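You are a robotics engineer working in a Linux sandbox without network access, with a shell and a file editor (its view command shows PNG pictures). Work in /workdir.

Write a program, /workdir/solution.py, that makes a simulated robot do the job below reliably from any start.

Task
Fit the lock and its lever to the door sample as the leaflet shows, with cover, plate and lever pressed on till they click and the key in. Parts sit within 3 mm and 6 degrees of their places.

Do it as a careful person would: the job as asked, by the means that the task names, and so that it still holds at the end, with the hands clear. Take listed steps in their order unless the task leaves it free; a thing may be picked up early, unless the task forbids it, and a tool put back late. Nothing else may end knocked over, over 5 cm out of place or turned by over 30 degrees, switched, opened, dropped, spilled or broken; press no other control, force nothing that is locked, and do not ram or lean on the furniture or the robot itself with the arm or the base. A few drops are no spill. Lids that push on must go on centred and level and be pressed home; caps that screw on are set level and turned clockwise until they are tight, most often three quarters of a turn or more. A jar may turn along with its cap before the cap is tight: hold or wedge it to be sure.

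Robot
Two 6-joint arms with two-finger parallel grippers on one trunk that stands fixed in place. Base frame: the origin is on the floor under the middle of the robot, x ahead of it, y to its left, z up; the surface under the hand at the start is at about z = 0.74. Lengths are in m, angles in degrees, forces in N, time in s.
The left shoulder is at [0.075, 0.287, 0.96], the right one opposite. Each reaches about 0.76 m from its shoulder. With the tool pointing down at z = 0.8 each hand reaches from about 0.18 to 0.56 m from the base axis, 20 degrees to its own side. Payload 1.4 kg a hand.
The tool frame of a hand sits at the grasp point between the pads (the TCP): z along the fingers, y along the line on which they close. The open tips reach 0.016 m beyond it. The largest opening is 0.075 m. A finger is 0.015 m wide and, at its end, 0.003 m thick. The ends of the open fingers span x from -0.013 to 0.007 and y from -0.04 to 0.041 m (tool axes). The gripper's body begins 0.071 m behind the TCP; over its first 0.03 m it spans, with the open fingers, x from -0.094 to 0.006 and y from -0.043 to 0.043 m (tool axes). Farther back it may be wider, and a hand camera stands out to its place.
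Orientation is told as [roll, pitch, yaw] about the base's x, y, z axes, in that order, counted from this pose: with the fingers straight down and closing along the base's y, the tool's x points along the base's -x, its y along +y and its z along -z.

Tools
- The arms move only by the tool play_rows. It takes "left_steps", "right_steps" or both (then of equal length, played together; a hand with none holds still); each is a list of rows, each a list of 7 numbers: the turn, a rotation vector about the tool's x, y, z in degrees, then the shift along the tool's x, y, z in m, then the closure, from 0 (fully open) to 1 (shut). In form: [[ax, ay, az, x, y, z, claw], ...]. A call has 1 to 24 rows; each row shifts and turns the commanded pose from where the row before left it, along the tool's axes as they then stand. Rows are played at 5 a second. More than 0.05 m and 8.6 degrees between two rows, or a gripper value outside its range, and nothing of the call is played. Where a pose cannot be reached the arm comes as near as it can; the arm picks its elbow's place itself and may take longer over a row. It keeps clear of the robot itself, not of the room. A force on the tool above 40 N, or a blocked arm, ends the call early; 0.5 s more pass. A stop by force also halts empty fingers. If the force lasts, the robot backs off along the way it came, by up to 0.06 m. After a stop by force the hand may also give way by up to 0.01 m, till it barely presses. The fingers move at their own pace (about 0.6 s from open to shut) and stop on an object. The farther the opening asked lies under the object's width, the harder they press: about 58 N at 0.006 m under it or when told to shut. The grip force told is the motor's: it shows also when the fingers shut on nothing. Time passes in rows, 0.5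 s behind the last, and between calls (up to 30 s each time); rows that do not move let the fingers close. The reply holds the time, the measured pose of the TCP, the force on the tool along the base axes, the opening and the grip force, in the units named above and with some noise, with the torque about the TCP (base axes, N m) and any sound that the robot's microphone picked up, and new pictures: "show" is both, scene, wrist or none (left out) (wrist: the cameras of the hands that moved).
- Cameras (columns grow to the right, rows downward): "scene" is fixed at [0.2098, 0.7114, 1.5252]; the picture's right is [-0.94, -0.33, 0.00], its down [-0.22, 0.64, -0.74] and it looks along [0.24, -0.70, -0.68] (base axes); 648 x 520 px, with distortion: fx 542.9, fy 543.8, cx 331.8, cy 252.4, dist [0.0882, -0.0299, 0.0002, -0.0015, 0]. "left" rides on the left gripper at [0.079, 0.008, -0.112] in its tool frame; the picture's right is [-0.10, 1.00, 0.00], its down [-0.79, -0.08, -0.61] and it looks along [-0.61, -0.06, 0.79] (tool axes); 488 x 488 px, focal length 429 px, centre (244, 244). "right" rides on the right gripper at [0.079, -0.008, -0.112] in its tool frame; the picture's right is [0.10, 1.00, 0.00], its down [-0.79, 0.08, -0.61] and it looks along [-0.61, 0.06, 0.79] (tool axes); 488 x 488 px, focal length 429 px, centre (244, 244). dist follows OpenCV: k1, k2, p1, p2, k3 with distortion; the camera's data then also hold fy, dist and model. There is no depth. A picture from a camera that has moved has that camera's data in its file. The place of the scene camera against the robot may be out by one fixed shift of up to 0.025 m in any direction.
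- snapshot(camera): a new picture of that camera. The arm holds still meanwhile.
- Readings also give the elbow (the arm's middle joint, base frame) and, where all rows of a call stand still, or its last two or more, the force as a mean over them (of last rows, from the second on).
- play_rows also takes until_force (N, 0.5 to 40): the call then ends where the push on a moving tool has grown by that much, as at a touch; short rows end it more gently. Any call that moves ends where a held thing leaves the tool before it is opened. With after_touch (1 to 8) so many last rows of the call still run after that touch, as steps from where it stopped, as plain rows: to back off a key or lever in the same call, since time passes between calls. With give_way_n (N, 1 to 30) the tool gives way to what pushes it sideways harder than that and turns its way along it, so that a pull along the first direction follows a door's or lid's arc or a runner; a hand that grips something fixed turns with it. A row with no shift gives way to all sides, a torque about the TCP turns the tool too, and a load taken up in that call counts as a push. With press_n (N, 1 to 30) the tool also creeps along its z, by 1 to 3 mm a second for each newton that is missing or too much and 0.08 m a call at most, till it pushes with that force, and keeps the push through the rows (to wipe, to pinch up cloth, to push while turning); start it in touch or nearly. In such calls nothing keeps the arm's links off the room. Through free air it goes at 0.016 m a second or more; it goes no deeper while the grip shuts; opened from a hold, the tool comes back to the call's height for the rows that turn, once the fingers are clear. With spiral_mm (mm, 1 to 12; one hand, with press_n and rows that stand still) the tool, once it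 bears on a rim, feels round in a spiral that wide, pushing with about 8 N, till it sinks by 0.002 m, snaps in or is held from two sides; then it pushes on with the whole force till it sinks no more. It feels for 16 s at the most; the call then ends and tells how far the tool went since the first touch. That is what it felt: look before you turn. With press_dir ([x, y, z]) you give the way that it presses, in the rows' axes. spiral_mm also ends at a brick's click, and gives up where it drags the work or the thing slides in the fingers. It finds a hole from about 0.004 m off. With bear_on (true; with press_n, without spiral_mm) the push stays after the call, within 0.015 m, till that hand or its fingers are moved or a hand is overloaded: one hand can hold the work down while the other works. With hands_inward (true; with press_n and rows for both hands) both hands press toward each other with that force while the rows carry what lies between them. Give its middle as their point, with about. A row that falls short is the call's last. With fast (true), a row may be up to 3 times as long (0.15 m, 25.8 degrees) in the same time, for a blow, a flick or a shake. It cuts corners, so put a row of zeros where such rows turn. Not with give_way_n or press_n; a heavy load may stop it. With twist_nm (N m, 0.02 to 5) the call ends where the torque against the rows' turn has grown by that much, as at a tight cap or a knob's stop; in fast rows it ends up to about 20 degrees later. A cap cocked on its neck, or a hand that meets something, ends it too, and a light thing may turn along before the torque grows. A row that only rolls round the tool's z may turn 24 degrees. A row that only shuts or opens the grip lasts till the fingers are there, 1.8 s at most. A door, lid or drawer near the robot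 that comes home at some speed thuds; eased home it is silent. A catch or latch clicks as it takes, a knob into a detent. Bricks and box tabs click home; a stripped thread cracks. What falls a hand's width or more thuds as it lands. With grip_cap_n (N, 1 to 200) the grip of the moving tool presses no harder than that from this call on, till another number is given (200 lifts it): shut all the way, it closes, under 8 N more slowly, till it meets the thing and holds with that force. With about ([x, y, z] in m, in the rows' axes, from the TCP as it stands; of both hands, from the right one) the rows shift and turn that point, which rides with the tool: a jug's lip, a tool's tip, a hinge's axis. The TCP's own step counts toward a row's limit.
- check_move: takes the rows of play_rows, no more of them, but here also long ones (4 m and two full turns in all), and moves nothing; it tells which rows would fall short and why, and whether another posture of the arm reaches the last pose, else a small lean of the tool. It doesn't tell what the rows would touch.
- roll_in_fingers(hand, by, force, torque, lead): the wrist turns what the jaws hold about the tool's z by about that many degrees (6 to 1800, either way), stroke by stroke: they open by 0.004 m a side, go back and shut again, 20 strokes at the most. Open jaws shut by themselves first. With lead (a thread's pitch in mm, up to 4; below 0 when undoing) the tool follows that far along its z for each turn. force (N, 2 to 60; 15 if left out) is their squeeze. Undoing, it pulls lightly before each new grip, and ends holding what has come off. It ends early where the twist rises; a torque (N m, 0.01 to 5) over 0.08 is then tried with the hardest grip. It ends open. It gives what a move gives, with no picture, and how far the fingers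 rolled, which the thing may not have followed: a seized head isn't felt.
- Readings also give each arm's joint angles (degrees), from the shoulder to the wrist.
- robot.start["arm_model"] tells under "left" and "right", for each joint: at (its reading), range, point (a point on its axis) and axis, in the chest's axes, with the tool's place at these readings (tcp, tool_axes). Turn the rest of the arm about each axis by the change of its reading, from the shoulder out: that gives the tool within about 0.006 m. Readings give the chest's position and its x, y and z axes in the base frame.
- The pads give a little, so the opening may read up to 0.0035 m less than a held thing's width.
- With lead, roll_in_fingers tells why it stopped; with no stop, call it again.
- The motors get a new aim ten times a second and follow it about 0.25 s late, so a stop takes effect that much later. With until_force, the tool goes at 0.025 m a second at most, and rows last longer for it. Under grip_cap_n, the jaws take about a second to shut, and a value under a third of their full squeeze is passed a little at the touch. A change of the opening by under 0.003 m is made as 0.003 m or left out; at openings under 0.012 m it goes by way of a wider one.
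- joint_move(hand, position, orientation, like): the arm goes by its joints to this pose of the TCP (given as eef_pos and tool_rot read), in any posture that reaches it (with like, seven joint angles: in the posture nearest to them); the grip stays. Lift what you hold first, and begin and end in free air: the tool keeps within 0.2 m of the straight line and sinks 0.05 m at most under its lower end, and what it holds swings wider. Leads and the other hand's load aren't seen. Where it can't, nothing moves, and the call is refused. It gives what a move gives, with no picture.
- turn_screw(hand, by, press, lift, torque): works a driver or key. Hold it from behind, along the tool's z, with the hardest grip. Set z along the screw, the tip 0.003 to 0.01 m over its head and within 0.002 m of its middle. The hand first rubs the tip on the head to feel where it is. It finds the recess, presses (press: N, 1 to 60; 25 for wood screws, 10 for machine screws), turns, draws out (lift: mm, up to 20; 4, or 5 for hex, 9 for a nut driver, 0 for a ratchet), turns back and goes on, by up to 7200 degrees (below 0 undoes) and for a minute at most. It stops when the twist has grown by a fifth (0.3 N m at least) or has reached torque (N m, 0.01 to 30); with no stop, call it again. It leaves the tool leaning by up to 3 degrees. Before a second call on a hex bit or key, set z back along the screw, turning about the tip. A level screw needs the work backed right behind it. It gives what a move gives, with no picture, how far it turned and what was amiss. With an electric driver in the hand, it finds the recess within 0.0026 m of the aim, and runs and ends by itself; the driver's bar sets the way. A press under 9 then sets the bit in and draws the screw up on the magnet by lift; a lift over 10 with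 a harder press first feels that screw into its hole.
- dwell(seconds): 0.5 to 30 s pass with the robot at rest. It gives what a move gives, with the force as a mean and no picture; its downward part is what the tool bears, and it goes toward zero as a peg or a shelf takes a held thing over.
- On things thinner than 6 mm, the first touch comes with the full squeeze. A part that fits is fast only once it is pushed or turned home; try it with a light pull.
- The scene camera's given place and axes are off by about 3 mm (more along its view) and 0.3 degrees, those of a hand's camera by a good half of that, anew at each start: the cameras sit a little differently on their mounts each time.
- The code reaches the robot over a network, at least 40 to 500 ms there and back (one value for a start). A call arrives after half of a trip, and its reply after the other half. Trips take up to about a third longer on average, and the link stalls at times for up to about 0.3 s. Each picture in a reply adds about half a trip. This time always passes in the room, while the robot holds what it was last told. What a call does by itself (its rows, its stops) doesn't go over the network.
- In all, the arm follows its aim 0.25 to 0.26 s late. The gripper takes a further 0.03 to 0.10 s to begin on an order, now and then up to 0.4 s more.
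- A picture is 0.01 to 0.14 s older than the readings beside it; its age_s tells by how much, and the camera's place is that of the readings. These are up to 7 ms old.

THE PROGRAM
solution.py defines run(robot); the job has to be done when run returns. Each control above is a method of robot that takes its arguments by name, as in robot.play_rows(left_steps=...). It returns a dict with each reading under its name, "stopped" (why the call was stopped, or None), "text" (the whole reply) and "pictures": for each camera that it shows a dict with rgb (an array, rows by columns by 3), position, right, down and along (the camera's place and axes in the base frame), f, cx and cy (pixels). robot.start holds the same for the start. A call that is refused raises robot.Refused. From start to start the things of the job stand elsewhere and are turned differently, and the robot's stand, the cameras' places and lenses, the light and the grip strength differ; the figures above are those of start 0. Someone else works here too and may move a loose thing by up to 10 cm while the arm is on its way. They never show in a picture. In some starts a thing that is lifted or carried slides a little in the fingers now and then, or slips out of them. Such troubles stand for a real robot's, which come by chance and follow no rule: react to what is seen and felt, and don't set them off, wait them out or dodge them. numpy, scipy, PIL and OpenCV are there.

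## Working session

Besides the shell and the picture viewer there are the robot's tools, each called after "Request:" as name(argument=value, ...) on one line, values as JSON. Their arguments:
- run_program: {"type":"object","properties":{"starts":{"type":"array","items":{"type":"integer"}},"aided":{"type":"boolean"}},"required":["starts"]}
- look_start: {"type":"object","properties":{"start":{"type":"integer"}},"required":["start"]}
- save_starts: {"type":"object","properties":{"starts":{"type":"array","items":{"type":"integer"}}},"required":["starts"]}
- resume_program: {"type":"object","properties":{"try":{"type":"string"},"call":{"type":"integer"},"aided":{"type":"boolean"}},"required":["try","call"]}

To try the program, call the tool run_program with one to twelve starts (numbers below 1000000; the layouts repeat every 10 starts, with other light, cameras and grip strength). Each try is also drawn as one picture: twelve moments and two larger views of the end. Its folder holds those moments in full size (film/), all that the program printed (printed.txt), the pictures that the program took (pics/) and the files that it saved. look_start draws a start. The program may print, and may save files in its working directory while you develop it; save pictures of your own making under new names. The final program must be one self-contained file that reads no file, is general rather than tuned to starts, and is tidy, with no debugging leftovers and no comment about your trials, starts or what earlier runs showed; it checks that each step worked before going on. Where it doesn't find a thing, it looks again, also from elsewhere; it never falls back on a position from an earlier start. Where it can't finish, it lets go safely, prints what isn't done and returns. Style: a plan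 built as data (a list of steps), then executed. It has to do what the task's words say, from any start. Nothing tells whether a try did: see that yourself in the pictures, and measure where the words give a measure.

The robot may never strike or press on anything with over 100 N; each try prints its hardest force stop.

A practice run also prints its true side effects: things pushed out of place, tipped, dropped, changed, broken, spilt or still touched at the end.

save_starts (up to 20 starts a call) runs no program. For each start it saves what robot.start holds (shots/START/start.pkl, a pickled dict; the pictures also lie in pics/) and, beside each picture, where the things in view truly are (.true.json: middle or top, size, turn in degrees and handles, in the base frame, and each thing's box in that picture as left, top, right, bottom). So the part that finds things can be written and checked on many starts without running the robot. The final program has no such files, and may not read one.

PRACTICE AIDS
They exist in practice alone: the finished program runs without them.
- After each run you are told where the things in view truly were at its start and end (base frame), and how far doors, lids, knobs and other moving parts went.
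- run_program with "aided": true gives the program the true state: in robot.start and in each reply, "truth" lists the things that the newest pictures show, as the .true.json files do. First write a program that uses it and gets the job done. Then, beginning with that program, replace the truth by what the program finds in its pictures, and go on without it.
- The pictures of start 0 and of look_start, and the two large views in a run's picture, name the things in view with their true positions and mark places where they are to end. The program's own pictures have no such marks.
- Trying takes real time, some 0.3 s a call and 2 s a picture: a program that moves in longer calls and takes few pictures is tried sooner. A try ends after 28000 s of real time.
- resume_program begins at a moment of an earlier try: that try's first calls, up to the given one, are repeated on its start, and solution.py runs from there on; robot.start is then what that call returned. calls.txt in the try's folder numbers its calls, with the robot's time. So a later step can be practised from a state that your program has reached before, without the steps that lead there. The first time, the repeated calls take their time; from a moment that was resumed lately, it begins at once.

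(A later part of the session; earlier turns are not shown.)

```bash
cd /workdir && cat src/i_search.py src/j_plan.py
```

```text
# ---------------------------------------------------------------- looking

class Lookout:
    """Takes the cameras to where they see what is wanted."""

    SURVEY = [(0.33, -35, 0.33, 20), (0.42, -33, 0.26, 24), (0.33, 8, 0.33, 20), (0.2, 10, 0.27, 3), (0.2, -40, 0.27, 3)]
    SPOTS = np.array(list(product(np.arange(0.23, 0.72, 0.08), np.arange(-0.52, 0.53, 0.08), [TABLE + 0.02])))

    def __init__(self, arms):
        self.arms, self.eyes, self.belief = arms, arms.eyes, arms.belief
        self.calibrated, self.strayed = set(), set()
        self.seen = np.zeros(len(self.SPOTS))

    def landmarks(self, picture):
        for name in ("door", "holder"):
            if name in self.eyes.shapes:
                self.eyes.see(picture, name, quality=0.5, count=45)

    def look(self, hand, *names, **options):
        """Takes a picture and fits the landmarks and the named things. Gives the last one's fit."""
        picture = self.arms.picture(hand)
        self.landmarks(picture)
        return [None, *[self.eyes.see(picture, name, **options) for name in names]][-1]

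    def confirm(self, hand, name):
        """Looks whether a thing is where it is believed to be. One on the table may have shifted or be turned."""
        picture = self.arms.picture(hand)
        self.landmarks(picture)
        fit = self.eyes.see(picture, name, (spread(0.5, 0.3), spread(2, 1.5)), 0.4)
        doubtful = not fit or fit.quality < (0.66 if name == "cylinder" else 0.5)
        if doubtful and self.belief.parent[name] == "table" and name not in self.strayed:
            x, y = self.belief.local[name][:2, 3]
            if self.spot(picture, name, (x - 0.12, x + 0.12, y - 0.12, y + 0.12), fit.quality + 0.05 if fit else 0):
                return
        if not fit:
            raise Missing("the %s is not where it was" % name)

    def calibrate(self, picture):
        """Ties an arm's errors to the door sample by a first sight of it."""
        self.eyes.see_fingers(picture)
        fits = self.eyes.candidates(picture, "door", (0.4, 0.72, -0.2, 0.2))
        if not fits or not self.eyes.convincing("door", fits[0]):
            return
        if "door" in self.eyes.shapes:
            self.belief.learn(picture.camera, "door", fits[0].place, fits[0].information, fits[0].pull)
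        else:
            self.eyes.settle(picture, "door", fits[0])
            self.eyes.add("stand", stand_shape(), "door", np.eye(4), spread(0, 0))
        self.calibrated.add(picture.hand)

    def spot(self, picture, name, area=BENCH, quality=0.0):
        """Searches a picture for a thing that rests on the table and enters it if it is there."""
        if name == "cover" and "holder" not in self.eyes.shapes:
            return False
        blockers = [(shape, place, 0.008) for shape, place, _ in self.eyes.blockers(picture, name)]
        fits = [fit for fit in self.eyes.candidates(picture, name, area) if self.eyes.convincing(name, fit)
                and fit.quality > quality and (name != "cover" or picture.unblocked(fit.place[None, :3, 3], blockers)[0])]
        note(picture, name, fits[0] if fits else Fit(np.eye(4)), -1)
        if not fits:
            return False
        self.eyes.settle(picture, name, fits[0])
        if name == "lock":
            self.eyes.add("rest", rest_shape(), "table", self.belief.local[name], spread(0, 0))
        if name == "holder":
            for key, (shape, place, droop) in ON_HOLDER.items():
                if self.belief.parent.get(key, "holder") == "holder":
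                    self.eyes.add(key, shape(), "holder", pose(np.array(place) * MM, turn(Y, droop)), spread(0.6, 1.5))
        return True

    def view_from(self, hand, view):
        self.arms.park(partner(hand))
        self.arms.claw[hand] = 0.0
        self.arms.travel(hand, view)
        picture = self.arms.picture(hand)
        if hand in self.calibrated:
            self.landmarks(picture)
        else:
            self.calibrate(picture)
        return picture

    def scan(self, hand, view, names, area=BENCH):
        """Takes a picture from a viewpoint and searches it for those of the things that are not yet found."""
        view = self.arms.within_reach(hand, view)
        if not self.arms.admits(hand, view):
            return
        picture = self.view_from(hand, view)
        self.seen += self.sights(hand, view, self.SPOTS)
        for name in names if hand in self.calibrated else ():
            if name not in self.eyes.shapes:
                self.spot(picture, name, area)
            elif name != "holder":
                self.eyes.see(picture, name, quality=0.55, count=self.eyes.kinds[name].least[1])

    def round_views(self):
        """Yields views of the whole bench: fixed ones, then such of the spots seen least, and all that once more."""
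        for attempt in range(2):
            yield from ((hand, self.arms.polar(hand, *view)) for hand in HANDS[::-1] for view in self.SURVEY)
            for _ in range(14):
                least = np.argmin(self.seen + 0.5 * np.linalg.norm(self.SPOTS[:, :2] - (0.4, 0), axis=1))
                self.seen[least] += 0.3
                yield from islice(self.viewpoints(self.SPOTS[least], 0.06), attempt, attempt + 1)

    def survey(self, names):
        """Looks round with both hands till all these things are found."""
        for hand, view in self.round_views():
            self.scan(hand, view, names)
            if len(self.calibrated) == 2 and all(name in self.eyes.shapes for name in names):
                return
        missing = [name for name in ("door", *names) if name not in self.eyes.shapes]
        if missing or len(self.calibrated) < 2:
            raise Hopeless("could not find the " + ", ".join(missing or ["door"]))

    def sights(self, hand, tool, points):
        """How well the hand's camera would see each of these points from a pose of the tool."""
        mount = self.belief.local[hand + " camera"]
        seen, eye = carry(inv(tool @ mount), points), (tool @ mount)[:3, 3]
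        free = (np.abs(seen[:, :2]).max(1) < 0.48 * seen[:, 2]) & (seen[:, 2] > 0.1)
        free &= ~finger_shape(Arms.OPEN).hides(carry(inv(tool), points), mount[:3, 3], 0.006)
        for shape, place in self.arms.obstacles(hand):
            free &= ~shape.hides(carry(inv(place), points), carry(inv(place), eye))
        return free * np.minimum(0.3 / np.linalg.norm(seen, axis=1), 1) ** 3

    def viewpoints(self, target, scatter):
        """Yields hands and poses from which the cameras see the region round a point, from ever other sides."""
        views = []
        for hand in HANDS:
            mount = self.belief.local[hand + " camera"]
            bearing = np.degrees(np.arctan2(*(target - self.arms.chains[hand].base)[1::-1]))
            for swing, lean, distance in product(range(-60, 61, 30), range(-15, 46, 15), (0.25, 0.32, 0.42)):
                axes = downward(bearing + swing, lean)
                tool = pose(target - axes @ carry(mount, distance * unit((0, -0.2, 1))), axes)
                if self.arms.margin(hand, tool) > 5 and tool[2, 3] > TABLE + 0.125:
                    views.append((hand, tool, unit((tool @ mount)[:3, 3] - target)))
        points = target + np.random.default_rng(0).normal(size=(60, 3)) * (scatter, scatter, 0)
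        sights = np.array([self.sights(hand, tool, points) for hand, tool, _ in views]).reshape(-1, len(points))
        unseen, fresh = np.ones(len(points)), np.array([side[2] for _, _, side in views])
        while (sights @ unseen * fresh).any():
            best = np.argmax(sights @ unseen * fresh)
            hand, tool, side = views[best]
            fresh[best] = 0
            if self.arms.admits(hand, tool, 0.025):
                unseen *= 1 - 0.5 * sights[best]
                fresh *= [1 - 0.8 * max(side @ view[2], 0) ** 8 for view in views]
                yield hand, tool

    def find_again(self, name):
        """Searches round its old place for a thing that may have been set elsewhere. Tells whether it was found."""
        x, y = self.belief.between("table", name)[0][:2, 3]
        for key in [name] + [key for key in ON_HOLDER if self.belief.parent[key] == name]:
            self.eyes.shapes.pop(key, None)
        for hand, view in islice(self.viewpoints(np.array([x, y, TABLE + 0.02]), 0.07), 5):
            self.scan(hand, view, [name], (x - 0.16, x + 0.16, y - 0.16, y + 0.16))
            if name in self.eyes.shapes:
                return True
        return False

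    def hunt(self, name, stray, homes):
        """Searches for a part that may lie anyhow: round where it was, at what looks like it, and ever farther off."""
        table = self.belief.place("table")
        last = target = carry(self.belief.between("table", name)[0], stray.shape.middle) * (1, 1, 0) + 0.02 * Z
        self.eyes.shapes.pop(name, None)
        self.belief.loosen("holder", spread((1.5, 1.5, 0), (0, 0, 1)))
        hunt, views = Hunt(self.eyes, name, stray), self.viewpoints(carry(table, target), 0.05)
        seen, leads, kept = np.zeros(len(self.SPOTS)), [], []
        for count in [3] + [2] * 15:
            for hand, view in islice(views, count):
                picture = self.view_from(hand, view)
                if "rest" in self.eyes.shapes:
                    self.eyes.see(picture, "rest", (spread(0.5, 0.3), spread((8, 8, 0.1), (0.1, 0.1, 5))), 0.58, 80)
                hunt.add(picture)
                seen += self.sights(hand, view, self.SPOTS)
            sighting = hunt.best(hunt.guesses(target) + kept, homes) if hunt.views else Sighting(np.eye(4))
            middle = carry(sighting.place, stray.shape.middle)
            note("HUNT", name, middle / MM, sighting.place[2, :3] * 10, "merit %.0f q %.2f clear %d afloat %.1f proof %.1f" % (sighting.merit, sighting.quality, sighting.clear, sighting.afloat / MM, sighting.proof), sighting.home and sighting.home[0])
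            if sighting.convincing():
                return self.enter(name, stray, sighting)
            if sighting.promising() and sum(np.linalg.norm(middle - lead) < 0.03 for lead in leads) < 3:
                leads.append(middle)
                aim, kept = middle, [sighting.place]
            else:
                least = np.argmin(seen + 4 * np.linalg.norm(self.SPOTS[:, :2] - last[:2], axis=1))
                seen[least] += 0.5
                aim, kept = carry(inv(table), self.SPOTS[least]), []
            if np.linalg.norm(aim - target) > 0.03:
                target, views = aim, self.viewpoints(carry(table, aim), 0.02 if kept else 0.06)
        raise Hopeless("the %s is lost" % name)

    def enter(self, name, stray, sighting):
        """Takes a sighting into the belief. A rest that the part would lie in must have been knocked away."""
        place = shifted(sighting.place, -sighting.afloat * Z)
        if place[:3, 2] @ (0.3, 0, 1) < 0:
            place = place @ stray.reversal
        self.eyes.add(name, stray.shape, *(sighting.home or ("table", place)), spread(1.5, 2))
        self.strayed.add(name)
        if "rest" in self.eyes.shapes and gap(stray.shape, place, self.eyes.shapes["rest"], self.belief.local["rest"]) < -0.004:
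            del self.eyes.shapes["rest"]


# ---------------------------------------------------------------- choosing hands and grips

class Choice:
    """A hand, a grip and the pose that the part is to be brought to."""

    def __init__(self, cost, hand, grip, goal=None):
        self.cost, self.hand, self.grip, self.goal = cost, hand, grip, goal


def cheapest_first(choices):
    return sorted((choice for choice in choices if choice.cost < np.inf), key=lambda choice: choice.cost)


class Planner:
    SPOTS = list(product(np.arange(0.28, 0.47, 0.045), np.arange(-0.3, 0.31, 0.06)))
    MEETINGS = np.array(list(product((0.35, 0.42), (-0.07, 0, 0.07), (TABLE + 0.13, TABLE + 0.2))))

    def __init__(self, arms):
        self.arms, self.eyes, self.belief = arms, arms.eyes, arms.belief
        self.random = np.random.default_rng(0)

    def placed(self, names):
        return [(self.eyes.shapes[name], self.belief.place(name)) for name in names]

    def loose(self):
        """The small parts that stand on the table."""
        return [name for name in ("cylinder", "plate", "cover") if name in self.eyes.shapes and self.belief.parent[name] == "table"]

    def fitted(self):
        return [name for name in ("door", "cylinder", "rose", "cover", "plate") if name == "door" or self.belief.parent[name] == "door"]

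    def beneath(self, part, place):
        """The stands, and the things that a part at this place rests on or against."""
        shape = self.eyes.shapes[part.name]
        return [name for name, other in self.eyes.shapes.items() if name != part.name
                and (name in ("holder", "rest") or gap(shape, place, other, self.belief.place(name), 0.003) < 0.003)]

    def pick_poses(self, hand, part, grip, place):
        """The tool's poses for taking a part that stands at a place: coming near, holding, lifted."""
        tool = place @ grip.tool
        near = self.arms.within_reach(hand, shifted(tool, -0.032 * place[:3, :3] @ grip.way))
        return [near, tool, shifted(tool, (part.lift + 0.008) * Z)]

    def seat_poses(self, part, grip, seat):
        """The tool's poses for fitting a part: before its seat and in it."""
        door = self.belief.place("door")
        return [door @ shifted(seat, -part.standoff * part.way) @ part.entry @ grip.shut,
                door @ shifted(seat, -0.03 * part.way[0] * part.way) @ grip.shut]

    def strain(self, hand, poses):
        """A cost for nearing the joints' limits, without bound beyond them."""
        margin = self.arms.margin(hand, np.array(poses)).min(0)
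        return np.where(margin < 3, np.inf, 30 / np.maximum(margin, 3))

    def bodies(self, hand, part, grip, tool):
        """The gripper, the forearm and the part at a pose of the tool."""
        load = self.eyes.shapes[part.name], inv(grip.tool)
        return self.arms.bodies(hand, self.arms.chains[hand].joints(tool), grip.opening, load)

    def crowding(self, hand, part, grip, poses, support, without=()):
        """A cost for coming near other things, without bound at a touch. The fingertips may near the support."""
        arms, others = self.arms, (part.name, *support, *without)
        obstacles, supports = arms.obstacles(hand, others), self.placed(support)
        loose = self.placed(name for name in self.loose() if name not in others)
        least, tips = 0.015, 0.0005
        for tool in poses:
            gripper, forearm, load = self.bodies(hand, part, grip, tool)
            least = arms.room([(hand_shape(grip.opening, False), tool), forearm], supports, limit=least - 0.002) + 0.002
            least = arms.room([gripper, forearm], obstacles, False, least)
            least = arms.room([load], loose, False, least)
            tips = arms.room([gripper], supports, limit=0.0005) if tips > 0 else tips
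            if least < 0.004 or tips < -0.0025:
                return np.inf
        return 0.05 / least + 2000 * (0.0005 - tips)

    def seatings(self, hand, part, grips):
        """For each of these grips, the choices of a seat that the hand reaches."""
        seats = [part.seat @ flat(0, 0, 0, spin) for spin in part.turns]
        for grip in grips:
            poses = np.array([self.seat_poses(part, grip, seat) for seat in seats]).transpose(1, 0, 2, 3)
            yield from cheapest_first(Choice(grip.cost + cost, hand, grip, seat)
                                      for cost, seat in zip(self.strain(hand, poses), seats))[:3]

    def clear_at_seat(self, part, choice, without=()):
        poses = self.seat_poses(part, choice.grip, choice.goal)
        return self.crowding(choice.hand, part, choice.grip, poses, self.fitted(), without)

    def choose(self, part, place, without=()):
        """The best way to bring a part from a place straight to its seat, or None."""
        options, support = [], self.beneath(part, place)
        for hand, grip in product(HANDS, part.grips if tilt_of(place) < 30 else ()):
            if self.strain(hand, [place @ grip.tool]) < np.inf:
                cost = self.strain(hand, self.pick_poses(hand, part, grip, place))
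                options += [Choice(option.cost + cost, hand, grip, option.goal) for option in self.seatings(hand, part, [grip])]
        best = Choice(np.inf, None, None)
        for option in cheapest_first(options):
            if option.cost + 6.5 >= best.cost:
                break
            hand, grip = option.hand, option.grip
            option.cost += self.crowding(hand, part, grip, self.pick_poses(hand, part, grip, place), support, without)
            if option.cost < best.cost:
                option.cost += self.clear_at_seat(part, option, without)
            best = min(best, option, key=lambda choice: choice.cost)
        return best if best.hand else None

    def swept(self, part, choice):
        """The shapes of arm and part at the poses that a choice leads through."""
        hand, grip = choice.hand, choice.grip
        poses = self.pick_poses(hand, part, grip, self.belief.place(part.name)) + self.seat_poses(part, grip, choice.goal)
        return [body for tool in poses for body in self.bodies(hand, part, grip, tool)]

    def pickings(self, hand, part, grips, most):
        """The cheapest of these grips with which a hand can take the part where it is."""
        place, found = self.belief.place(part.name), []
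        support = self.beneath(part, place)
        for choice in cheapest_first(Choice(grip.cost + self.strain(hand, self.pick_poses(hand, part, grip, place)), hand, grip)
                                     for grip in grips if self.strain(hand, [place @ grip.tool]) < np.inf):
            choice.cost += self.crowding(hand, part, choice.grip, self.pick_poses(hand, part, choice.grip, place), support)
            found = cheapest_first(found + [choice])
            if len(found) == most:
                break
        return found

    def fittings(self, hand, part, most):
        """The cheapest grips with which a hand can fit the part, each with its seat."""
        found = []
        for choice in cheapest_first(self.seatings(hand, part, part.grips)):
            if len(found) < most and all(choice.grip is not other.grip for other in found):
                choice.cost += self.clear_at_seat(part, choice)
                found = cheapest_first(found + [choice])
        return found

    def detour(self, part, avoid=()):
        """The best way to stand a part on a free spot of the table from which it can be fitted, or None."""
        place, table = self.belief.place(part.name), self.belief.place("table")
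        firsts = [choice for hand in HANDS if tilt_of(place) < 30 for choice in self.pickings(hand, part, part.grips, 16)]
        seconds = [choice for hand in HANDS for choice in self.fittings(hand, part, 4)]
        shape, resting = self.eyes.shapes[part.name], self.eyes.kinds[part.name].resting
        obstacles = self.arms.obstacles(None, [part.name]) + list(avoid)
        options = []
        for x, y in self.SPOTS if firsts and seconds else ():
            room = self.arms.room([(shape, table @ flat(x, y, 0, 0) @ resting)], obstacles, False, 0.07)
            goals = np.array([flat(x, y, 0, yaw) @ resting for yaw in range(0, 360, 20)])
            there, onward = (np.array([choice.cost + self.strain(choice.hand, [table @ goals @ choice.grip.tool])
                                       for choice in group]) for group in (firsts, seconds))
            for goal, first, cost in zip(goals, there.argmin(0), there.min(0) + onward.min(0)) if room > 0.035 else ():
                cost += 0.2 / room + 5 * apart(table @ goal, place)[0]
                options.append(Choice(cost, firsts[first].hand, firsts[first].grip, goal))
        found = []
        for option in cheapest_first(options)[:60]:
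            if len(found) < 5 and all(apart(option.goal, other.goal)[0] > 0.01 for other in found):
                poses = self.pick_poses(option.hand, part, option.grip, table @ option.goal)
                option.cost += self.strain(option.hand, poses) + self.crowding(option.hand, part, option.grip, poses, ())
                onward = option.cost < np.inf and self.choose(part, table @ option.goal)
                if onward:
                    option.cost += onward.cost
                    found.append(option)
        return min(found, key=lambda option: option.cost, default=None)

    # -- passing a part from hand to hand

    def hindrance(self, part, first, second, taker):
        """A cost for how a hand with the first grip is in the way of one that takes the second, and in its sight."""
        least = 0.015
        for back, other_back, opening in ((0, 0, first.opening), (0, 0.015, first.width), (0, 0.03, first.width),
                                          (0.015, 0, first.opening), (0.03, 0, first.opening)):
            least = gap(hand_shape(opening), shifted(first.tool, -back * first.way),
                        hand_shape(second.opening), shifted(second.tool, -other_back * second.way), least)
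            if least < 0.005:
                return np.inf
        giver, eye = inv(first.tool), (second.tool @ self.belief.local[taker + " camera"])[:3, 3]
        points = self.eyes.shapes[part.name].seen_from(eye)[:, :3]
        return 0.06 / least + 20 * hand_shape(first.width).hides(carry(giver, points), carry(giver, eye)).mean()

    def meeting(self, part, first, second):
        """The cost and the pose of the part at which the hands of two choices best meet."""
        arms, shape = self.arms, self.eyes.shapes[part.name]
        places = np.tile(np.eye(4), (15000, 1, 1))
        places[:, :3, :3] = Rotation.from_quat(self.random.normal(size=(len(places), 4))).as_matrix()
        places[:, :3, 3] = self.random.choice(self.MEETINGS, len(places)) - places[:, :3, :3] @ shape.middle
        tools = {choice: [choice.grip.tool, shifted(choice.grip.tool, -0.035 * choice.grip.way) @ pose(-0.06 * Z)]
                 for choice in (first, second)}
        costs = sum(2 * self.strain(choice.hand, [places @ tool for tool in tools[choice]]) for choice in tools)
        costs += 20 * ((places @ np.r_[shape.middle, 1])[:, 2] - TABLE) + 0.7 * part.weight * (1 - places[:, 2, 2] ** 2)
        obstacles = arms.obstacles(None, [part.name])
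        for k in [k for k in np.argsort(costs)[:40] if costs[k] < np.inf]:
            giver, taker = ([body for tool in tools[choice] for body in self.bodies(choice.hand, part, choice.grip, places[k] @ tool)]
                            for choice in tools)
            room = min(arms.room(giver[:2] + giver[2:5], obstacles), arms.room(taker[:2] + taker[3:5], obstacles),
                       arms.room(giver[1:2], taker[:3], False), arms.room(taker[1:2], giver[:3], False))
            if room > 0.025:
                return costs[k], places[k]
        return np.inf, None

    def relay(self, part, firsts):
        """The best of some ways to hold a part for the other hand, with that hand's way to fit it; or None."""
        seconds = {hand: self.fittings(hand, part, 45) for hand in {partner(first.hand) for first in firsts}}
        pairs = sorted(((first.cost + second.cost, first, second) for first in firsts for second in seconds[partner(first.hand)]),
                       key=lambda pair: pair[0])
        best, tries = (np.inf, None), 0
        for cost, first, second in pairs:
            if cost + 10 > best[0] or tries > 60:
                break
            cost += self.hindrance(part, first.grip, second.grip, second.hand)
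            if cost + 6 < best[0]:
                tries += 1
                more, place = self.meeting(part, first, second)
                if cost + more < best[0]:
                    best = cost + more, (Choice(cost + more, first.hand, first.grip, place), second)
        return best[1]

    def spare_pickings(self, part, stray):
        """The ways to pick up a part that lies anyhow."""
        place, relief = self.belief.between("table", part.name)[0], Relief(self.eyes, [part.name])
        grips = [grip for pinch in stray.pinches for grip in pinch.grips(place, relief)
                 if gap(hand_shape(grip.opening, False), grip.tool, stray.shape, np.eye(4)) > 0.001]
        return [choice for hand in HANDS for choice in self.pickings(hand, part, grips, 40)]

    def resting_place(self, part, stray, hand, grip):
        """Where on the table a hand can best lay down what it holds, or None."""
        arms, table, options = self.arms, self.belief.place("table"), []
        if part.name == "lock" and "rest" in self.eyes.shapes:
            options.append(Choice(-20, hand, grip, self.belief.local["rest"]))
        for down in [-Z, *stray.downs]:
            lying = pose(axes=lying_on(down).as_matrix()) @ pose(-stray.shape.middle)
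            low = carry(lying, stray.shape.cloud)[:, 2].min()
            fall = max(low - carry(lying @ grip.tool, hand_shape(grip.opening).cloud)[:, 2].min(), 0)
            options += [Choice(400 * fall + abs(y), hand, grip, flat(x, y, fall - low, yaw) @ lying)
                        for (x, y), yaw in product(self.SPOTS, range(0, 360, 30))]
        for option in options:
            option.cost += self.strain(hand, [table @ shifted(option.goal, height * Z) @ grip.tool for height in (0, 0.04)])
        for option in cheapest_first(options):
            obstacles = arms.obstacles(hand, ["rest"] if option is options[0] and part.name == "lock" else ())
            if arms.room(self.bodies(hand, part, grip, table @ option.goal @ grip.tool), obstacles, False) > 0.012:
                return option
        return None
```

```bash
cd /workdir && cat src/h_search_fallen.py; cat harness.py dev.py build.py tmp/drop.py tmp/sum.sh
```

```text
# ---------------------------------------------------------------- parts that have fallen

class Pinch:
    """A place at which the fingers can close on a part that lies anyhow. Lengths are in millimetres."""

    PAD = np.array([(x, 0, z) for z in np.arange(-10, 16, 0.5) for x in np.arange(7, -5 - 0.84 * (15.5 - z), -0.5)])

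    def __init__(self, middle, across, width, cost=0.0, slack=14, depths=(8, 6, 4.5, 3.5, 2.5, 1.8, 1), way=None):
        self.middle, self.across, self.width = np.array(middle, float), across, width
        self.cost, self.slack, self.depths, self.way = cost, slack, depths, way

    def grips(self, place, relief):
        """Yields grips for the part at a place on the table, each as deep as what lies below allows."""
        down = -place[2, :3]
        way = down - self.across * (down @ self.across) if self.way is None else self.way * (self.way @ down)
        if way @ down < 0.67:
            return
        way = unit(way)
        tips = np.vstack([hand_shape(width * MM).cloud for width in (self.width, self.width + self.slack)])
        for across, lean in product((self.across, -self.across), range(-30, 51, 10)):
            axes = np.c_[np.cross(across, way), across, way] @ turn(Y, -lean)
            behind = np.max(self.PAD @ (way @ axes)) - self.PAD @ (way @ axes)
            for depth in self.depths:
                tool = pose((self.middle - axes @ self.PAD[np.abs(behind - depth) < 0.4].mean(0)) * MM, axes)
                if relief.drop(carry(place @ tool, tips)) > 0.0006:
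                    cost = self.cost + 0.08 * abs(lean - 5) + 15 * np.sqrt(1.001 - way @ down) + 8 / depth
                    yield Grip(tool, self.width, self.slack, cost, way, touch=depth < 3)
                    break


def pinches_round(middle, axis, width, **options):
    """Pinches from all sides on a round bar or disc."""
    return [Pinch(middle, turn(axis, angle) @ Y, width, **options) for angle in range(0, 180, 15)]


class Stray:
    """A part as it may lie after a fall.

    It tends to lie with one of the directions `downs` below. Its `twins` are turns after which it looks
    nearly the same, and after a `reversal` it is the same. `tint` tells for its `probes` whether they
    are steel (0), brass (1) or red (2).
    """

    def __init__(self, shape, downs, twins, pinches, tint=lambda points: 0, probes=None, reversal=np.eye(4)):
        self.shape, self.downs, self.twins, self.pinches, self.reversal = shape.unshaded(), downs, twins, pinches, reversal
        self.probes = np.array(probes) * MM if probes else shape.core(28)
        self.tints = tint(self.probes / MM) + np.zeros(len(self.probes), int)


def flips(centre, axes=(X, Y, Z)):
    return [about(centre, turn(axis, 180)) for axis in axes]


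def spins(centre, angles):
    return [flip @ about(centre, turn(Z, angle)) for flip in (np.eye(4), *flips(centre, [Y])) for angle in angles][1:]


def strays():
    keyhole = dict(slack=6, depths=(5.5, 4, 2.5), way=Z)
    cup = pinches_round((0, 0, -4.45), Z, 54, slack=20)
    return {
        "lock": Stray(lock_shape(), [(0.03, 0, -1), (0.03, 0, 1)], flips((-13.65, -30, 0)),
                      [Pinch((15.05, -83, 0), X, 19.3, **keyhole), Pinch((-30.2, -83, 0), X, 49.6, 2, **keyhole)]
                      + [Pinch((x, y, 0), Z, 14) for x, y in ((5, -30), (-15, -90), (-15, 30))],
                      probes=list(product(np.linspace(-47, 20, 4), np.linspace(-107, 47, 7), [0]))),
        "cylinder": Stray(cylinder_shape(), [(1, -0.165, 0), (-1, -0.165, 0), -Z, Z], flips((0, -8, -33.3)),
                          [Pinch((0, y, z), across, width, 0.1 * (-z - 42)) for z in (-42, -52, -60)
                           for y, across, width in ((0, X, 17), (-8, Y, 33))], lambda points: 1),
        "spindle": Stray(spindle_shape(), [X, -Z], [flat(0, 0, 0, 30), flat(0, 0, 0, 60)],
                         [Pinch((0, 0, z), across, 8, 0.08 * (-z - 48)) for z in (-48, -62, -78) for across in (X, Y)],
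                         reversal=about((0, 0, -46), turn(X, 180))),
        "rose": Stray(rose_shape(), [Z, (0, 0.37, -1), -Z], spins((0, 0, -3.9), range(0, 180, 20)),
                      pinches_round((0, 0, -3.9), Z, 50, slack=20)),
        "cover": Stray(cover_shape(), [Z, -Z], flips((0, 0, -4.45), [Y]), cup),
        "plate": Stray(plate_shape(), [Z, -Z], spins((0, 0, -4.45), range(0, 360, 30)), cup),
        "lever": Stray(lever_shape(), [Y, -Y, -Z], [],
                       [pinch for x in (50, 70, 95) for pinch in pinches_round((x, 0, 50.4), X, 19, cost=0.1 * (x - 50))]
                       + pinches_round((0, 0, 10), Z, 19, cost=6)),
        "key": Stray(key_shape(), [X, -Z], [],
                     [Pinch((0, 0, -14), Y, 24.9), Pinch((0, 0, -27), Y, 14), Pinch((0, 0, -41), Y, 8.6)],
                     lambda points: 2 * (points[:, 2] > -24)),
    }


class Relief:
    """The height of the known things over the table, on a grid."""

    CELL = 0.003

    def __init__(self, eyes, without=()):
        self.corner = np.array([BENCH[0], BENCH[2]])
        xs, ys = np.arange(*BENCH[:2], self.CELL), np.arange(*BENCH[2:], self.CELL)
        self.points = np.stack(np.meshgrid(xs, ys, [0.0], indexing="ij"), -1)[:, :, 0]
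        for name in set(eyes.shapes) - {"platform", *without}:
            shape, place = eyes.shapes[name], eyes.belief.between("table", name)[0]
            cloud = carry(place, shape.cloud)
            (i0, j0), (i1, j1) = self.cells(cloud.min(0)), np.add(self.cells(cloud.max(0)), 1)
            patch = self.points[i0:i1, j0:j1]
            for planes in shape.solids:
                slopes = planes[:, :3] @ place[2, :3] + 1e-9
                heights = -(carry(inv(place), patch * (1, 1, 0)) @ planes[:, :3].T + planes[:, 3]) / slopes
                top, bottom = heights[..., slopes > 0].min(-1), heights[..., slopes < 0].max(-1)
                patch[..., 2] = np.maximum(patch[..., 2], np.where(top > bottom, top, 0))
        self.heights = cv2.erode(self.points[..., 2], np.ones((2, 2)))

    def cells(self, points):
        cells = np.clip(np.round((points[..., :2] - self.corner) / self.CELL), 0, np.subtract(self.points.shape[:2], 1))
        return tuple(np.moveaxis(cells.astype(int), -1, 0))

    def drop(self, points):
        """How far a thing, given by points on it, can sink till it rests; also for many at once."""
        return (points[..., 2] - self.heights[self.cells(points)]).min(-1)


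class Sighting:
    """A pose on the table, the fits in the single pictures that bear it out, and its height over what lies below."""

    def __init__(self, place, fits=(), afloat=0.0, proof=1.0):
        self.place, self.fits, self.afloat, self.proof, self.home = place, fits, afloat, proof, None
        self.quality = sum(fit.count * fit.quality for fit in fits) / max(sum(fit.count for fit in fits), 1)
        self.clear = sum(fit.good(0.52, 45) for fit in fits)
        self.merit = sum(fit.count * (fit.quality - 0.4) for fit in fits) * (0.7 + 0.3 * np.clip(proof, -1, 1))
        self.merit -= 3000 * max(abs(afloat) - 0.002, 0)

    def promising(self):
        return self.merit > 15 and self.quality > 0.44

    def convincing(self):
        return self.quality >= 0.55 and self.clear >= 3 and abs(self.afloat) < 0.005 and self.proof > 0.5


class Hunt:
    """Works out from several pictures how a part lies, whichever way that is.

    Poses are drawn at random, let down on what lies below and judged by the colours that they cover.
    The best ones, and their twins, are then fitted to the pictures' edges. Light things may have been
    knocked away by the part, so poses are also let down as if those were not there.
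    """

    LIGHT = ("rest", "cylinder", "plate", "cover")

    def __init__(self, eyes, name, stray):
        self.eyes, self.name, self.stray, self.shape, self.views = eyes, name, stray, stray.shape, []
        self.probes, self.tints, self.hull = stray.probes, stray.tints, spaced(self.shape.cloud, 70)
        self.random = np.random.default_rng(0)

    def add(self, picture):
        table = self.eyes.belief.between(picture.camera, "table")[0]
        blockers = self.eyes.blockers(picture, self.name)
        free = picture.open_pixels([(shape, place, 0.001) for shape, place, _ in blockers if shape.radius < 0.09])
        free, window = free[..., None].astype(np.float32), (2 * min(int(self.shape.radius / MM), 60),) * 2
        around = cv2.blur(picture.tints * free, window) / (cv2.blur(free, window)[..., None] + 0.01)
        stains = cv2.GaussianBlur((picture.tints - 0.6 * around - 0.25) * free, (0, 0), 2.5)
        stains[[0, -1]], stains[:, [0, -1]] = 0, 0
        self.views.append((picture, table, blockers, stains))
        light = [name for name in self.LIGHT if self.eyes.belief.parent.get(name) == "table"]
        self.reliefs = Relief(self.eyes), Relief(self.eyes, light)

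    def colouring(self, points, tints):
        """How well the latest pictures show these tints at these points."""
        total = 0
        for picture, table, _, stains in self.views[-5:]:
            whole = np.clip(picture.pixels(carry(table, points)) + 0.5, 0, picture.size - 1).astype(np.int32)
            total = total + stains[whole[..., 1], whole[..., 0], tints]
        return total

    def let_down(self, places, turns, bare):
        """Lets many poses down onto the one relief or the other and gives their scores."""
        hulls = self.hull @ turns.transpose(0, 2, 1) + places[:, None]
        for relief, chosen in zip(self.reliefs, (~bare, bare)):
            places[chosen, 2] -= relief.drop(hulls[chosen])
        return self.colouring(self.probes @ turns.transpose(0, 2, 1) + places[:, None], self.tints).mean(1)

    def guesses(self, centre, scatter=0.1, count=30000, chains=240):
        """A few unlike poses round a point whose colours agree with the pictures."""
        random, spots = self.random, self.reliefs[0].points[::2, ::2].reshape(-1, 3)
        seen = np.max([self.colouring(spots + height * Z, self.tints[0]) for height in (0.004, 0.015, 0.03)], 0)
        odds = np.maximum(seen, 0.01) ** 2 * np.exp(-0.5 * (((spots - centre)[:, :2] / scatter) ** 2).sum(1))
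        lying = Rotation.concatenate([lying_on(down) for down in self.stray.downs])
        tilts = random.normal(size=(count, 3)) * random.choice([0, 0, 0.15, 0.35, 0.9], (count, 1))
        turns = Rotation.from_rotvec(tilts) * Rotation.from_rotvec(random.uniform(0, 2 * np.pi, (count, 1)) * Z)
        turns = turns * lying[random.integers(len(lying), size=count)]
        anchors, bare = random.choice(self.probes[self.tints == self.tints[0]], count), random.random(count) < 0.3
        middles = random.choice(spots, count, p=odds / odds.sum()) + turns.apply(self.shape.middle - anchors)
        places = middles - turns.apply(self.shape.middle)
        scores = self.let_down(places, turns.as_matrix(), bare)
        best = np.argsort(-scores)[:chains]
        for size in (1, 0.7, 0.5, 0.3, 0.2):
            pick = np.repeat(best, 30)
            jolts = random.normal(size=(len(pick), 6)) * size * (np.arange(len(pick)) % 30 > 0)[:, None]
            turns = Rotation.from_rotvec(jolts[:, 3:] * (0.5, 0.5, 1) * 0.008 / self.shape.radius) * turns[pick]
            middles, bare = middles[pick] + 0.005 * jolts[:, :3], bare[pick]
            places = middles - turns.apply(self.shape.middle)
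            scores = self.let_down(places, turns.as_matrix(), bare)
            best = np.arange(chains) * 30 + scores.reshape(chains, 30).argmax(1)
        found = []
        for k in sorted(best, key=lambda k: -scores[k]):
            place = pose(places[k], turns[k].as_matrix())
            if len(found) < 8 and all(self.unlike(place, other) > 0.002 for other in found):
                found.append(place)
        return found

    def unlike(self, first, second):
        """How far two poses of the part are from filling the same room."""
        return self.shape.distances(carry(inv(second) @ first, self.probes)).max()

    def keyway(self, place):
        """How far the pictures bear out that the cylinder has its dark keyway at its top and not at its foot."""
        slot = [(x, y, 0) for y in (-3, 0, 3) for x in np.arange(-3, 3.1, 0.5)]
        points = np.array(slot + [(x, y, 0) for x in (-5.5, 5.5) for y in (-3, 0, 3)] + [(0, -12, 0), (0, -18, 0)]) * MM
        total = 0.0
        for (picture, table, blockers, _), (end, sign) in product(self.views, ((0 * Z, 1), (-0.0666 * Z, -1))):
            seen = carry(table @ place, points + end)
            facing = sign * unit(inv(table @ place)[:3, 3] - end)[2]
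            if facing > 0.25 and picture.unblocked(seen, blockers).all():
                light = picture.at(picture.smooth[..., :2].sum(2), picture.pixels(seen))
                contrast = 1 - light[:len(slot)].reshape(3, -1).min(1).mean() / (np.median(light[len(slot):]) + 1)
                total += sign * facing * np.clip(contrast / 0.15 - 1, -1, 1)
        return total

    def examine(self, place, shift_mm, sunk=False):
        """Fits a pose to the edges of all pictures at once, moving its outline by about so many millimetres."""
        slopes = adjoint(pose(self.shape.middle))
        arms = np.linalg.norm((self.shape.high - self.shape.low) * (1 - np.eye(3)), axis=1) / 2
        cov = slopes @ spread(shift_mm, np.degrees(shift_mm * MM / arms)) @ slopes.T
        views = [(view, view[0].project(self.shape, view[1] @ place, view[2])) for view in self.views]
        views = [(*view[:3], edges) for view, edges in views if len(edges[0]) > 25][-6:]
        if not views:
            return Sighting(place)
        place = place @ likely_moves([(picture, table @ place, edges) for picture, table, _, edges in views], cov)[0]
        stiffness, near = np.linalg.inv(cov), np.linalg.inv(cov * (1.5 / shift_mm) ** 2)
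        for _ in range(2):
            fits, information, pull = [], stiffness, 0
            for picture, table, blockers, _ in views:
                fit = refine(picture, self.shape, table @ place, table @ place, near, blockers, 5)
                temper = np.linalg.inv(np.eye(6) + fit.information @ spread(1, 0.3)) * fit.quality ** 2
                information = information + temper @ fit.information
                pull = pull + temper @ (fit.pull + fit.information @ six_of(inv(table @ place) @ fit.place))
                fits.append(fit)
            place = place @ nudge(np.linalg.solve(information, pull))
        afloat = 0.0 if sunk else min((relief.drop(carry(place, self.shape.cloud)) for relief in self.reliefs), key=abs)
        return Sighting(place, fits, afloat, self.keyway(place) if self.name == "cylinder" else 1.0)

    def best(self, guesses, homes=()):
        """The best sighting that comes of some guesses, and of homes: poses in the holes of other things."""
        found = sorted((self.examine(place, 4) for place in guesses), key=lambda sighting: -sighting.merit)
        found += [self.examine(first.place @ twin, 2) for first in found[:2] for twin in (np.eye(4), *self.stray.twins)]
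        for parent, local in homes:
            place = self.eyes.belief.between("table", parent)[0] @ local
            sighting = self.examine(place, 1.5, sunk=True)
            if self.unlike(sighting.place, place) < 0.002:
                sighting.home, sighting.merit = (parent, local), 1.1 * sighting.merit
                found.append(sighting)
        return max(found, key=lambda sighting: sighting.merit)
# development harness: logging, annotated pictures, checkpoints
import os
np.set_printoptions(precision=2,suppress=True,linewidth=250)
class Dev: job=None;calls=0;last=None;n=0;items=[];t=0
def flush_pic():
    if Dev.last is not None:
        os.makedirs('dbg',exist_ok=True);cv2.imwrite('dbg/%03d.jpg'%Dev.last.n,draw(Dev.last,Dev.items,2,None,0.75),[1,88]);Dev.last=None
def log(*a):
    with open('log.txt','a') as f: print('%5.1f'%Dev.t,*a,file=f)
def note(*w):
    if isinstance(w[0],Picture):
        p,name,fit,s=w;E=Dev.job.eyes
        if Dev.last is not p: flush_pic();Dev.last=p;Dev.items=[]
        if fit.count:
            Dev.items.append((E.shapes.get(name) or E.kinds[name].shape,fit.place,E.blockers(p,name)))
            d=six_of(inv(E.belief.between(p.camera,name)[0])@fit.place)*np.r_[[1e3]*3,[57.3]*3] if s>=0 else ''
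            log('  pic',p.n,p.hand[0],name,fit,'s%.0f'%s,np.round(d,1) if s>=0 else 'NEW')
    else: log(*[np.round(x*np.r_[[1e3]*3,[57.3]*3],1) if isinstance(x,np.ndarray) and x.shape==(6,) else np.round(x,1) if isinstance(x,np.ndarray) else x for x in w])
class Spy:
    def __init__(s,robot): s.r=robot;s.start=robot.start;s.Refused=robot.Refused
    def __getattr__(s,k):
        def call(**kw):
            r=getattr(s.r,k)(**kw);Dev.calls+=1;Dev.t=r.get('time_s',Dev.t)
            extra=[l for l in r['text'].split('\n') if not l.startswith(('stops so far','time_s','left_','right_','chest','left joints','right joints'))]
            opts={a:b for a,b in kw.items() if not a.endswith('_steps') and a not in('camera','press_dir')}
            if k!='snapshot' and (extra or opts or r['stopped']):
                h='left' if 'left_steps' in kw or kw.get('hand')=='left' else 'right'
                log('CALL',Dev.calls,k,opts,'F',r.get(h+'_force'),' | '.join(extra)[:400])
            if k=='snapshot':
                Dev.n+=1;os.makedirs('raw',exist_ok=True)
            return r
        return call
_open=Eyes.open_picture
def _op(self,hand,data):
    p=_open(self,hand,data);p.n=Dev.n
    if Dev.last is not None: flush_pic()
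    Dev.last=p;Dev.items=[]
    pickle.dump((hand,data,state(Dev.job)),open('raw/%03d.pkl'%p.n,'wb'))
    return p
Eyes.open_picture=_op
def state(job):
    b=dict(job.belief.__dict__);b.pop('chains')
    plain=lambda o:{k:v for k,v in o.__dict__.items() if k not in('eyes','arms','lookout','belief','parts','robot','chains','kinds','shapes','reply','planner','strays')}
    return dict(b=b,shapes={k:(v.__dict__) for k,v in job.eyes.shapes.items()} if False else list(job.eyes.shapes),e=plain(job.eyes),a=plain(job.arms),l=plain(job.lookout),j=dict(plain(job),grips={h:g.__dict__ for h,g in job.grips.items()}),start=Dev.start,calls=Dev.calls,n=Dev.n)
def restore(S,robot=None):
    class R: start=S['start']
    job=Fitter(R);job.belief.__dict__.update(S['b']);job.eyes.__dict__.update(S['e']);job.arms.__dict__.update(S['a']);job.lookout.__dict__.update(S['l']);job.__dict__.update(S['j'])
    if isinstance(job.busy,tuple): job.busy=job.busy[1]
    job.grips={h:(lambda g:(g.__dict__.update(d),g)[1])(Grip.__new__(Grip)) for h,d in job.grips.items()}
    if 'platform' not in S['shapes']: job.belief.put('platform','room',np.eye(4),spread(0,0));job.arms.aim={h:job.belief.q[h].copy() for h in HANDS}
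    for k in [k for k in S['shapes'] if k!='platform2']: job.eyes.shapes[k]=job.eyes.kinds[k].shape if k in job.eyes.kinds else globals()[k+'_shape']()
    for k in job.eyes.shapes:
        if k in job.parts and (job.belief.parent[k] not in('table','holder') or k in job.lookout.strayed): job.eyes.shapes[k]=job.eyes.shapes[k].unshaded()
    Dev.start=S['start'];Dev.job=job
    if robot: job.arms.robot=robot;job.arms.absorb(robot.start);Dev.calls=S['calls'];Dev.n=S['n']
    return job
def mark(tag,choice=None): checkpoint(Dev.job,tag,choice)
def checkpoint(job,tag,choice=None):
    job.arms.absorb(job.arms.robot.dwell(seconds=0.5));S=state(job);S['tag']=tag;S['choice']=choice and (choice.hand,[i for i,g in enumerate(job.parts[tag[5:]].grips) if g is choice.grip][0],choice.goal)
    pickle.dump(S,open('ck_%d.pkl'%Dev.calls,'wb'));log('CHECKPOINT',Dev.calls,tag)
def begin(robot):
    spy=Spy(robot)
    if robot.start['time_s']>0:
        me=os.getcwd().split('_start')[-1];f=[l for l in open('/workdir/resume.txt').read().split() if '_start'+me+'/' in l][-1];S=pickle.load(open('/workdir/runs/'+f,'rb'));job=restore(S,spy);c=S.get('choice');Dev.choice=c and Choice(0,c[0],job.parts[S['tag'][5:]].grips[c[1]],c[2]);return job,S['tag']
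    Dev.start={k:v for k,v in robot.start.items() if k!='pictures'};Dev.start['pictures']={h:{k:v for k,v in robot.start['pictures'][h].items() if k!='rgb'} for h in HANDS}
    Dev.job=Fitter(spy);return Dev.job,None
import glob,pickle,sys,json,time
for _f in sorted(glob.glob('/workdir/src/*.py')): exec(compile(open(_f).read(),_f,'exec'))
sys.path.insert(0,'/workdir');import mont
np.set_printoptions(precision=2,suppress=True,linewidth=200)
def draw(pic,items,k=2,crop=None,gamma=1.0):
    im=cv2.resize((((pic.rgb[:,:,::-1]/255.)**gamma)*255).astype('u1'),None,fx=k,fy=k,interpolation=cv2.INTER_CUBIC);U=[]
    for it in items:
        P,u,n,sh=pic.project(it[0],it[1],it[2] if len(it)>2 else ())
        if not len(u): continue
        o,s=pic.crossings(u,n,sh,3);g=(s*np.exp(-.5*(o/.7)**2)).max(1);U.append(u)
        for a,gg in zip(u,g): cv2.circle(im,tuple(((a+.5)*k*8-4).astype(int)),8,(0,255,0) if gg>.4 else (0,0,255),-1,cv2.LINE_AA,3)
    if crop:
        c=((U[0].min(0)+U[0].max(0))/2*k).astype(int) if U else np.array([244*k,200*k]);x0=np.clip(c[0]-crop[0]//2,0,488*k-crop[0]);y0=np.clip(c[1]-crop[1]//2,0,488*k-crop[1])
        return im[y0:y0+crop[1],x0:x0+crop[0]]
    return im
def truth(s):
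    d={}
    for ss in (s%10,s%10+10):
      for c in ['scene','left','right']:
        for t in json.load(open(f'/workdir/shots/{ss}/pics/000_{c}.true.json'))['things']: d[t['name']]=t
    return d

import glob,re,ast
s=open('/workdir/head.txt').read()+''.join(open(f).read() for f in sorted(glob.glob('/workdir/src/*.py')))
s=re.sub(r'\n\ndef (note|mark)\(\*what\):\n    pass\n','',s)
s=re.sub(r'(?m)^ *(note|mark)\(.*\n','',s)
s=re.sub(r' as trouble:\n(?!.*trouble)',':\n',s)
ast.parse(s);open('/workdir/solution.py','w').write(s)
print(len(s.splitlines()),'lines; longest',max(map(len,s.splitlines())))
# dev hook: lets go of a held part at a given row of its next travel
Dev.drop={}
_follow=Arms.follow
def follow(A,hand,path,*a,**k):
    name=A.held[hand]
    if name in Dev.drop and len(path)>8 and sys._getframe(1).f_code.co_name=='travel':
        row=min(Dev.drop.pop(name),len(path)-3);send=A.robot.play_rows;aims=[]
        class R:
            def __getattr__(s,k): return getattr(robot,k)
            def play_rows(s,**kw):
                rows=[list(r) for r in kw[hand+'_steps']]
                for r in rows[row-1:]: r[6]=max(0,1-(A.width[hand]+.03)/.075)
                r=send(**{hand+'_steps':rows});r['stopped']='the thing left the tool';log('DROP',name,row);return r
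        robot=A.robot;A.robot=R()
        try: return _follow(A,hand,path[:row+1],*a,**k)
        finally: A.robot=robot
    return _follow(A,hand,path,*a,**k)
Arms.follow=follow
#!/bin/bash
for d in /workdir/runs/$1_start*; do echo "== $(basename $d) $(grep -E 'CHECKPOINT' $d/log.txt | grep -v -e held -e found | awk '{printf "%s:%d ", substr($4,1,3), $1}')"; grep -E "TROUBLE|SETBACK|AGAIN|DROP|blocked|DONE|HUNT|RAKE|excess [1-9]" $d/log.txt | sed 's/  */ /g; s/; the commanded.*//; s/play_rows {} //' | cut -c1-${3:-170} | head -${2:-12}; done
```

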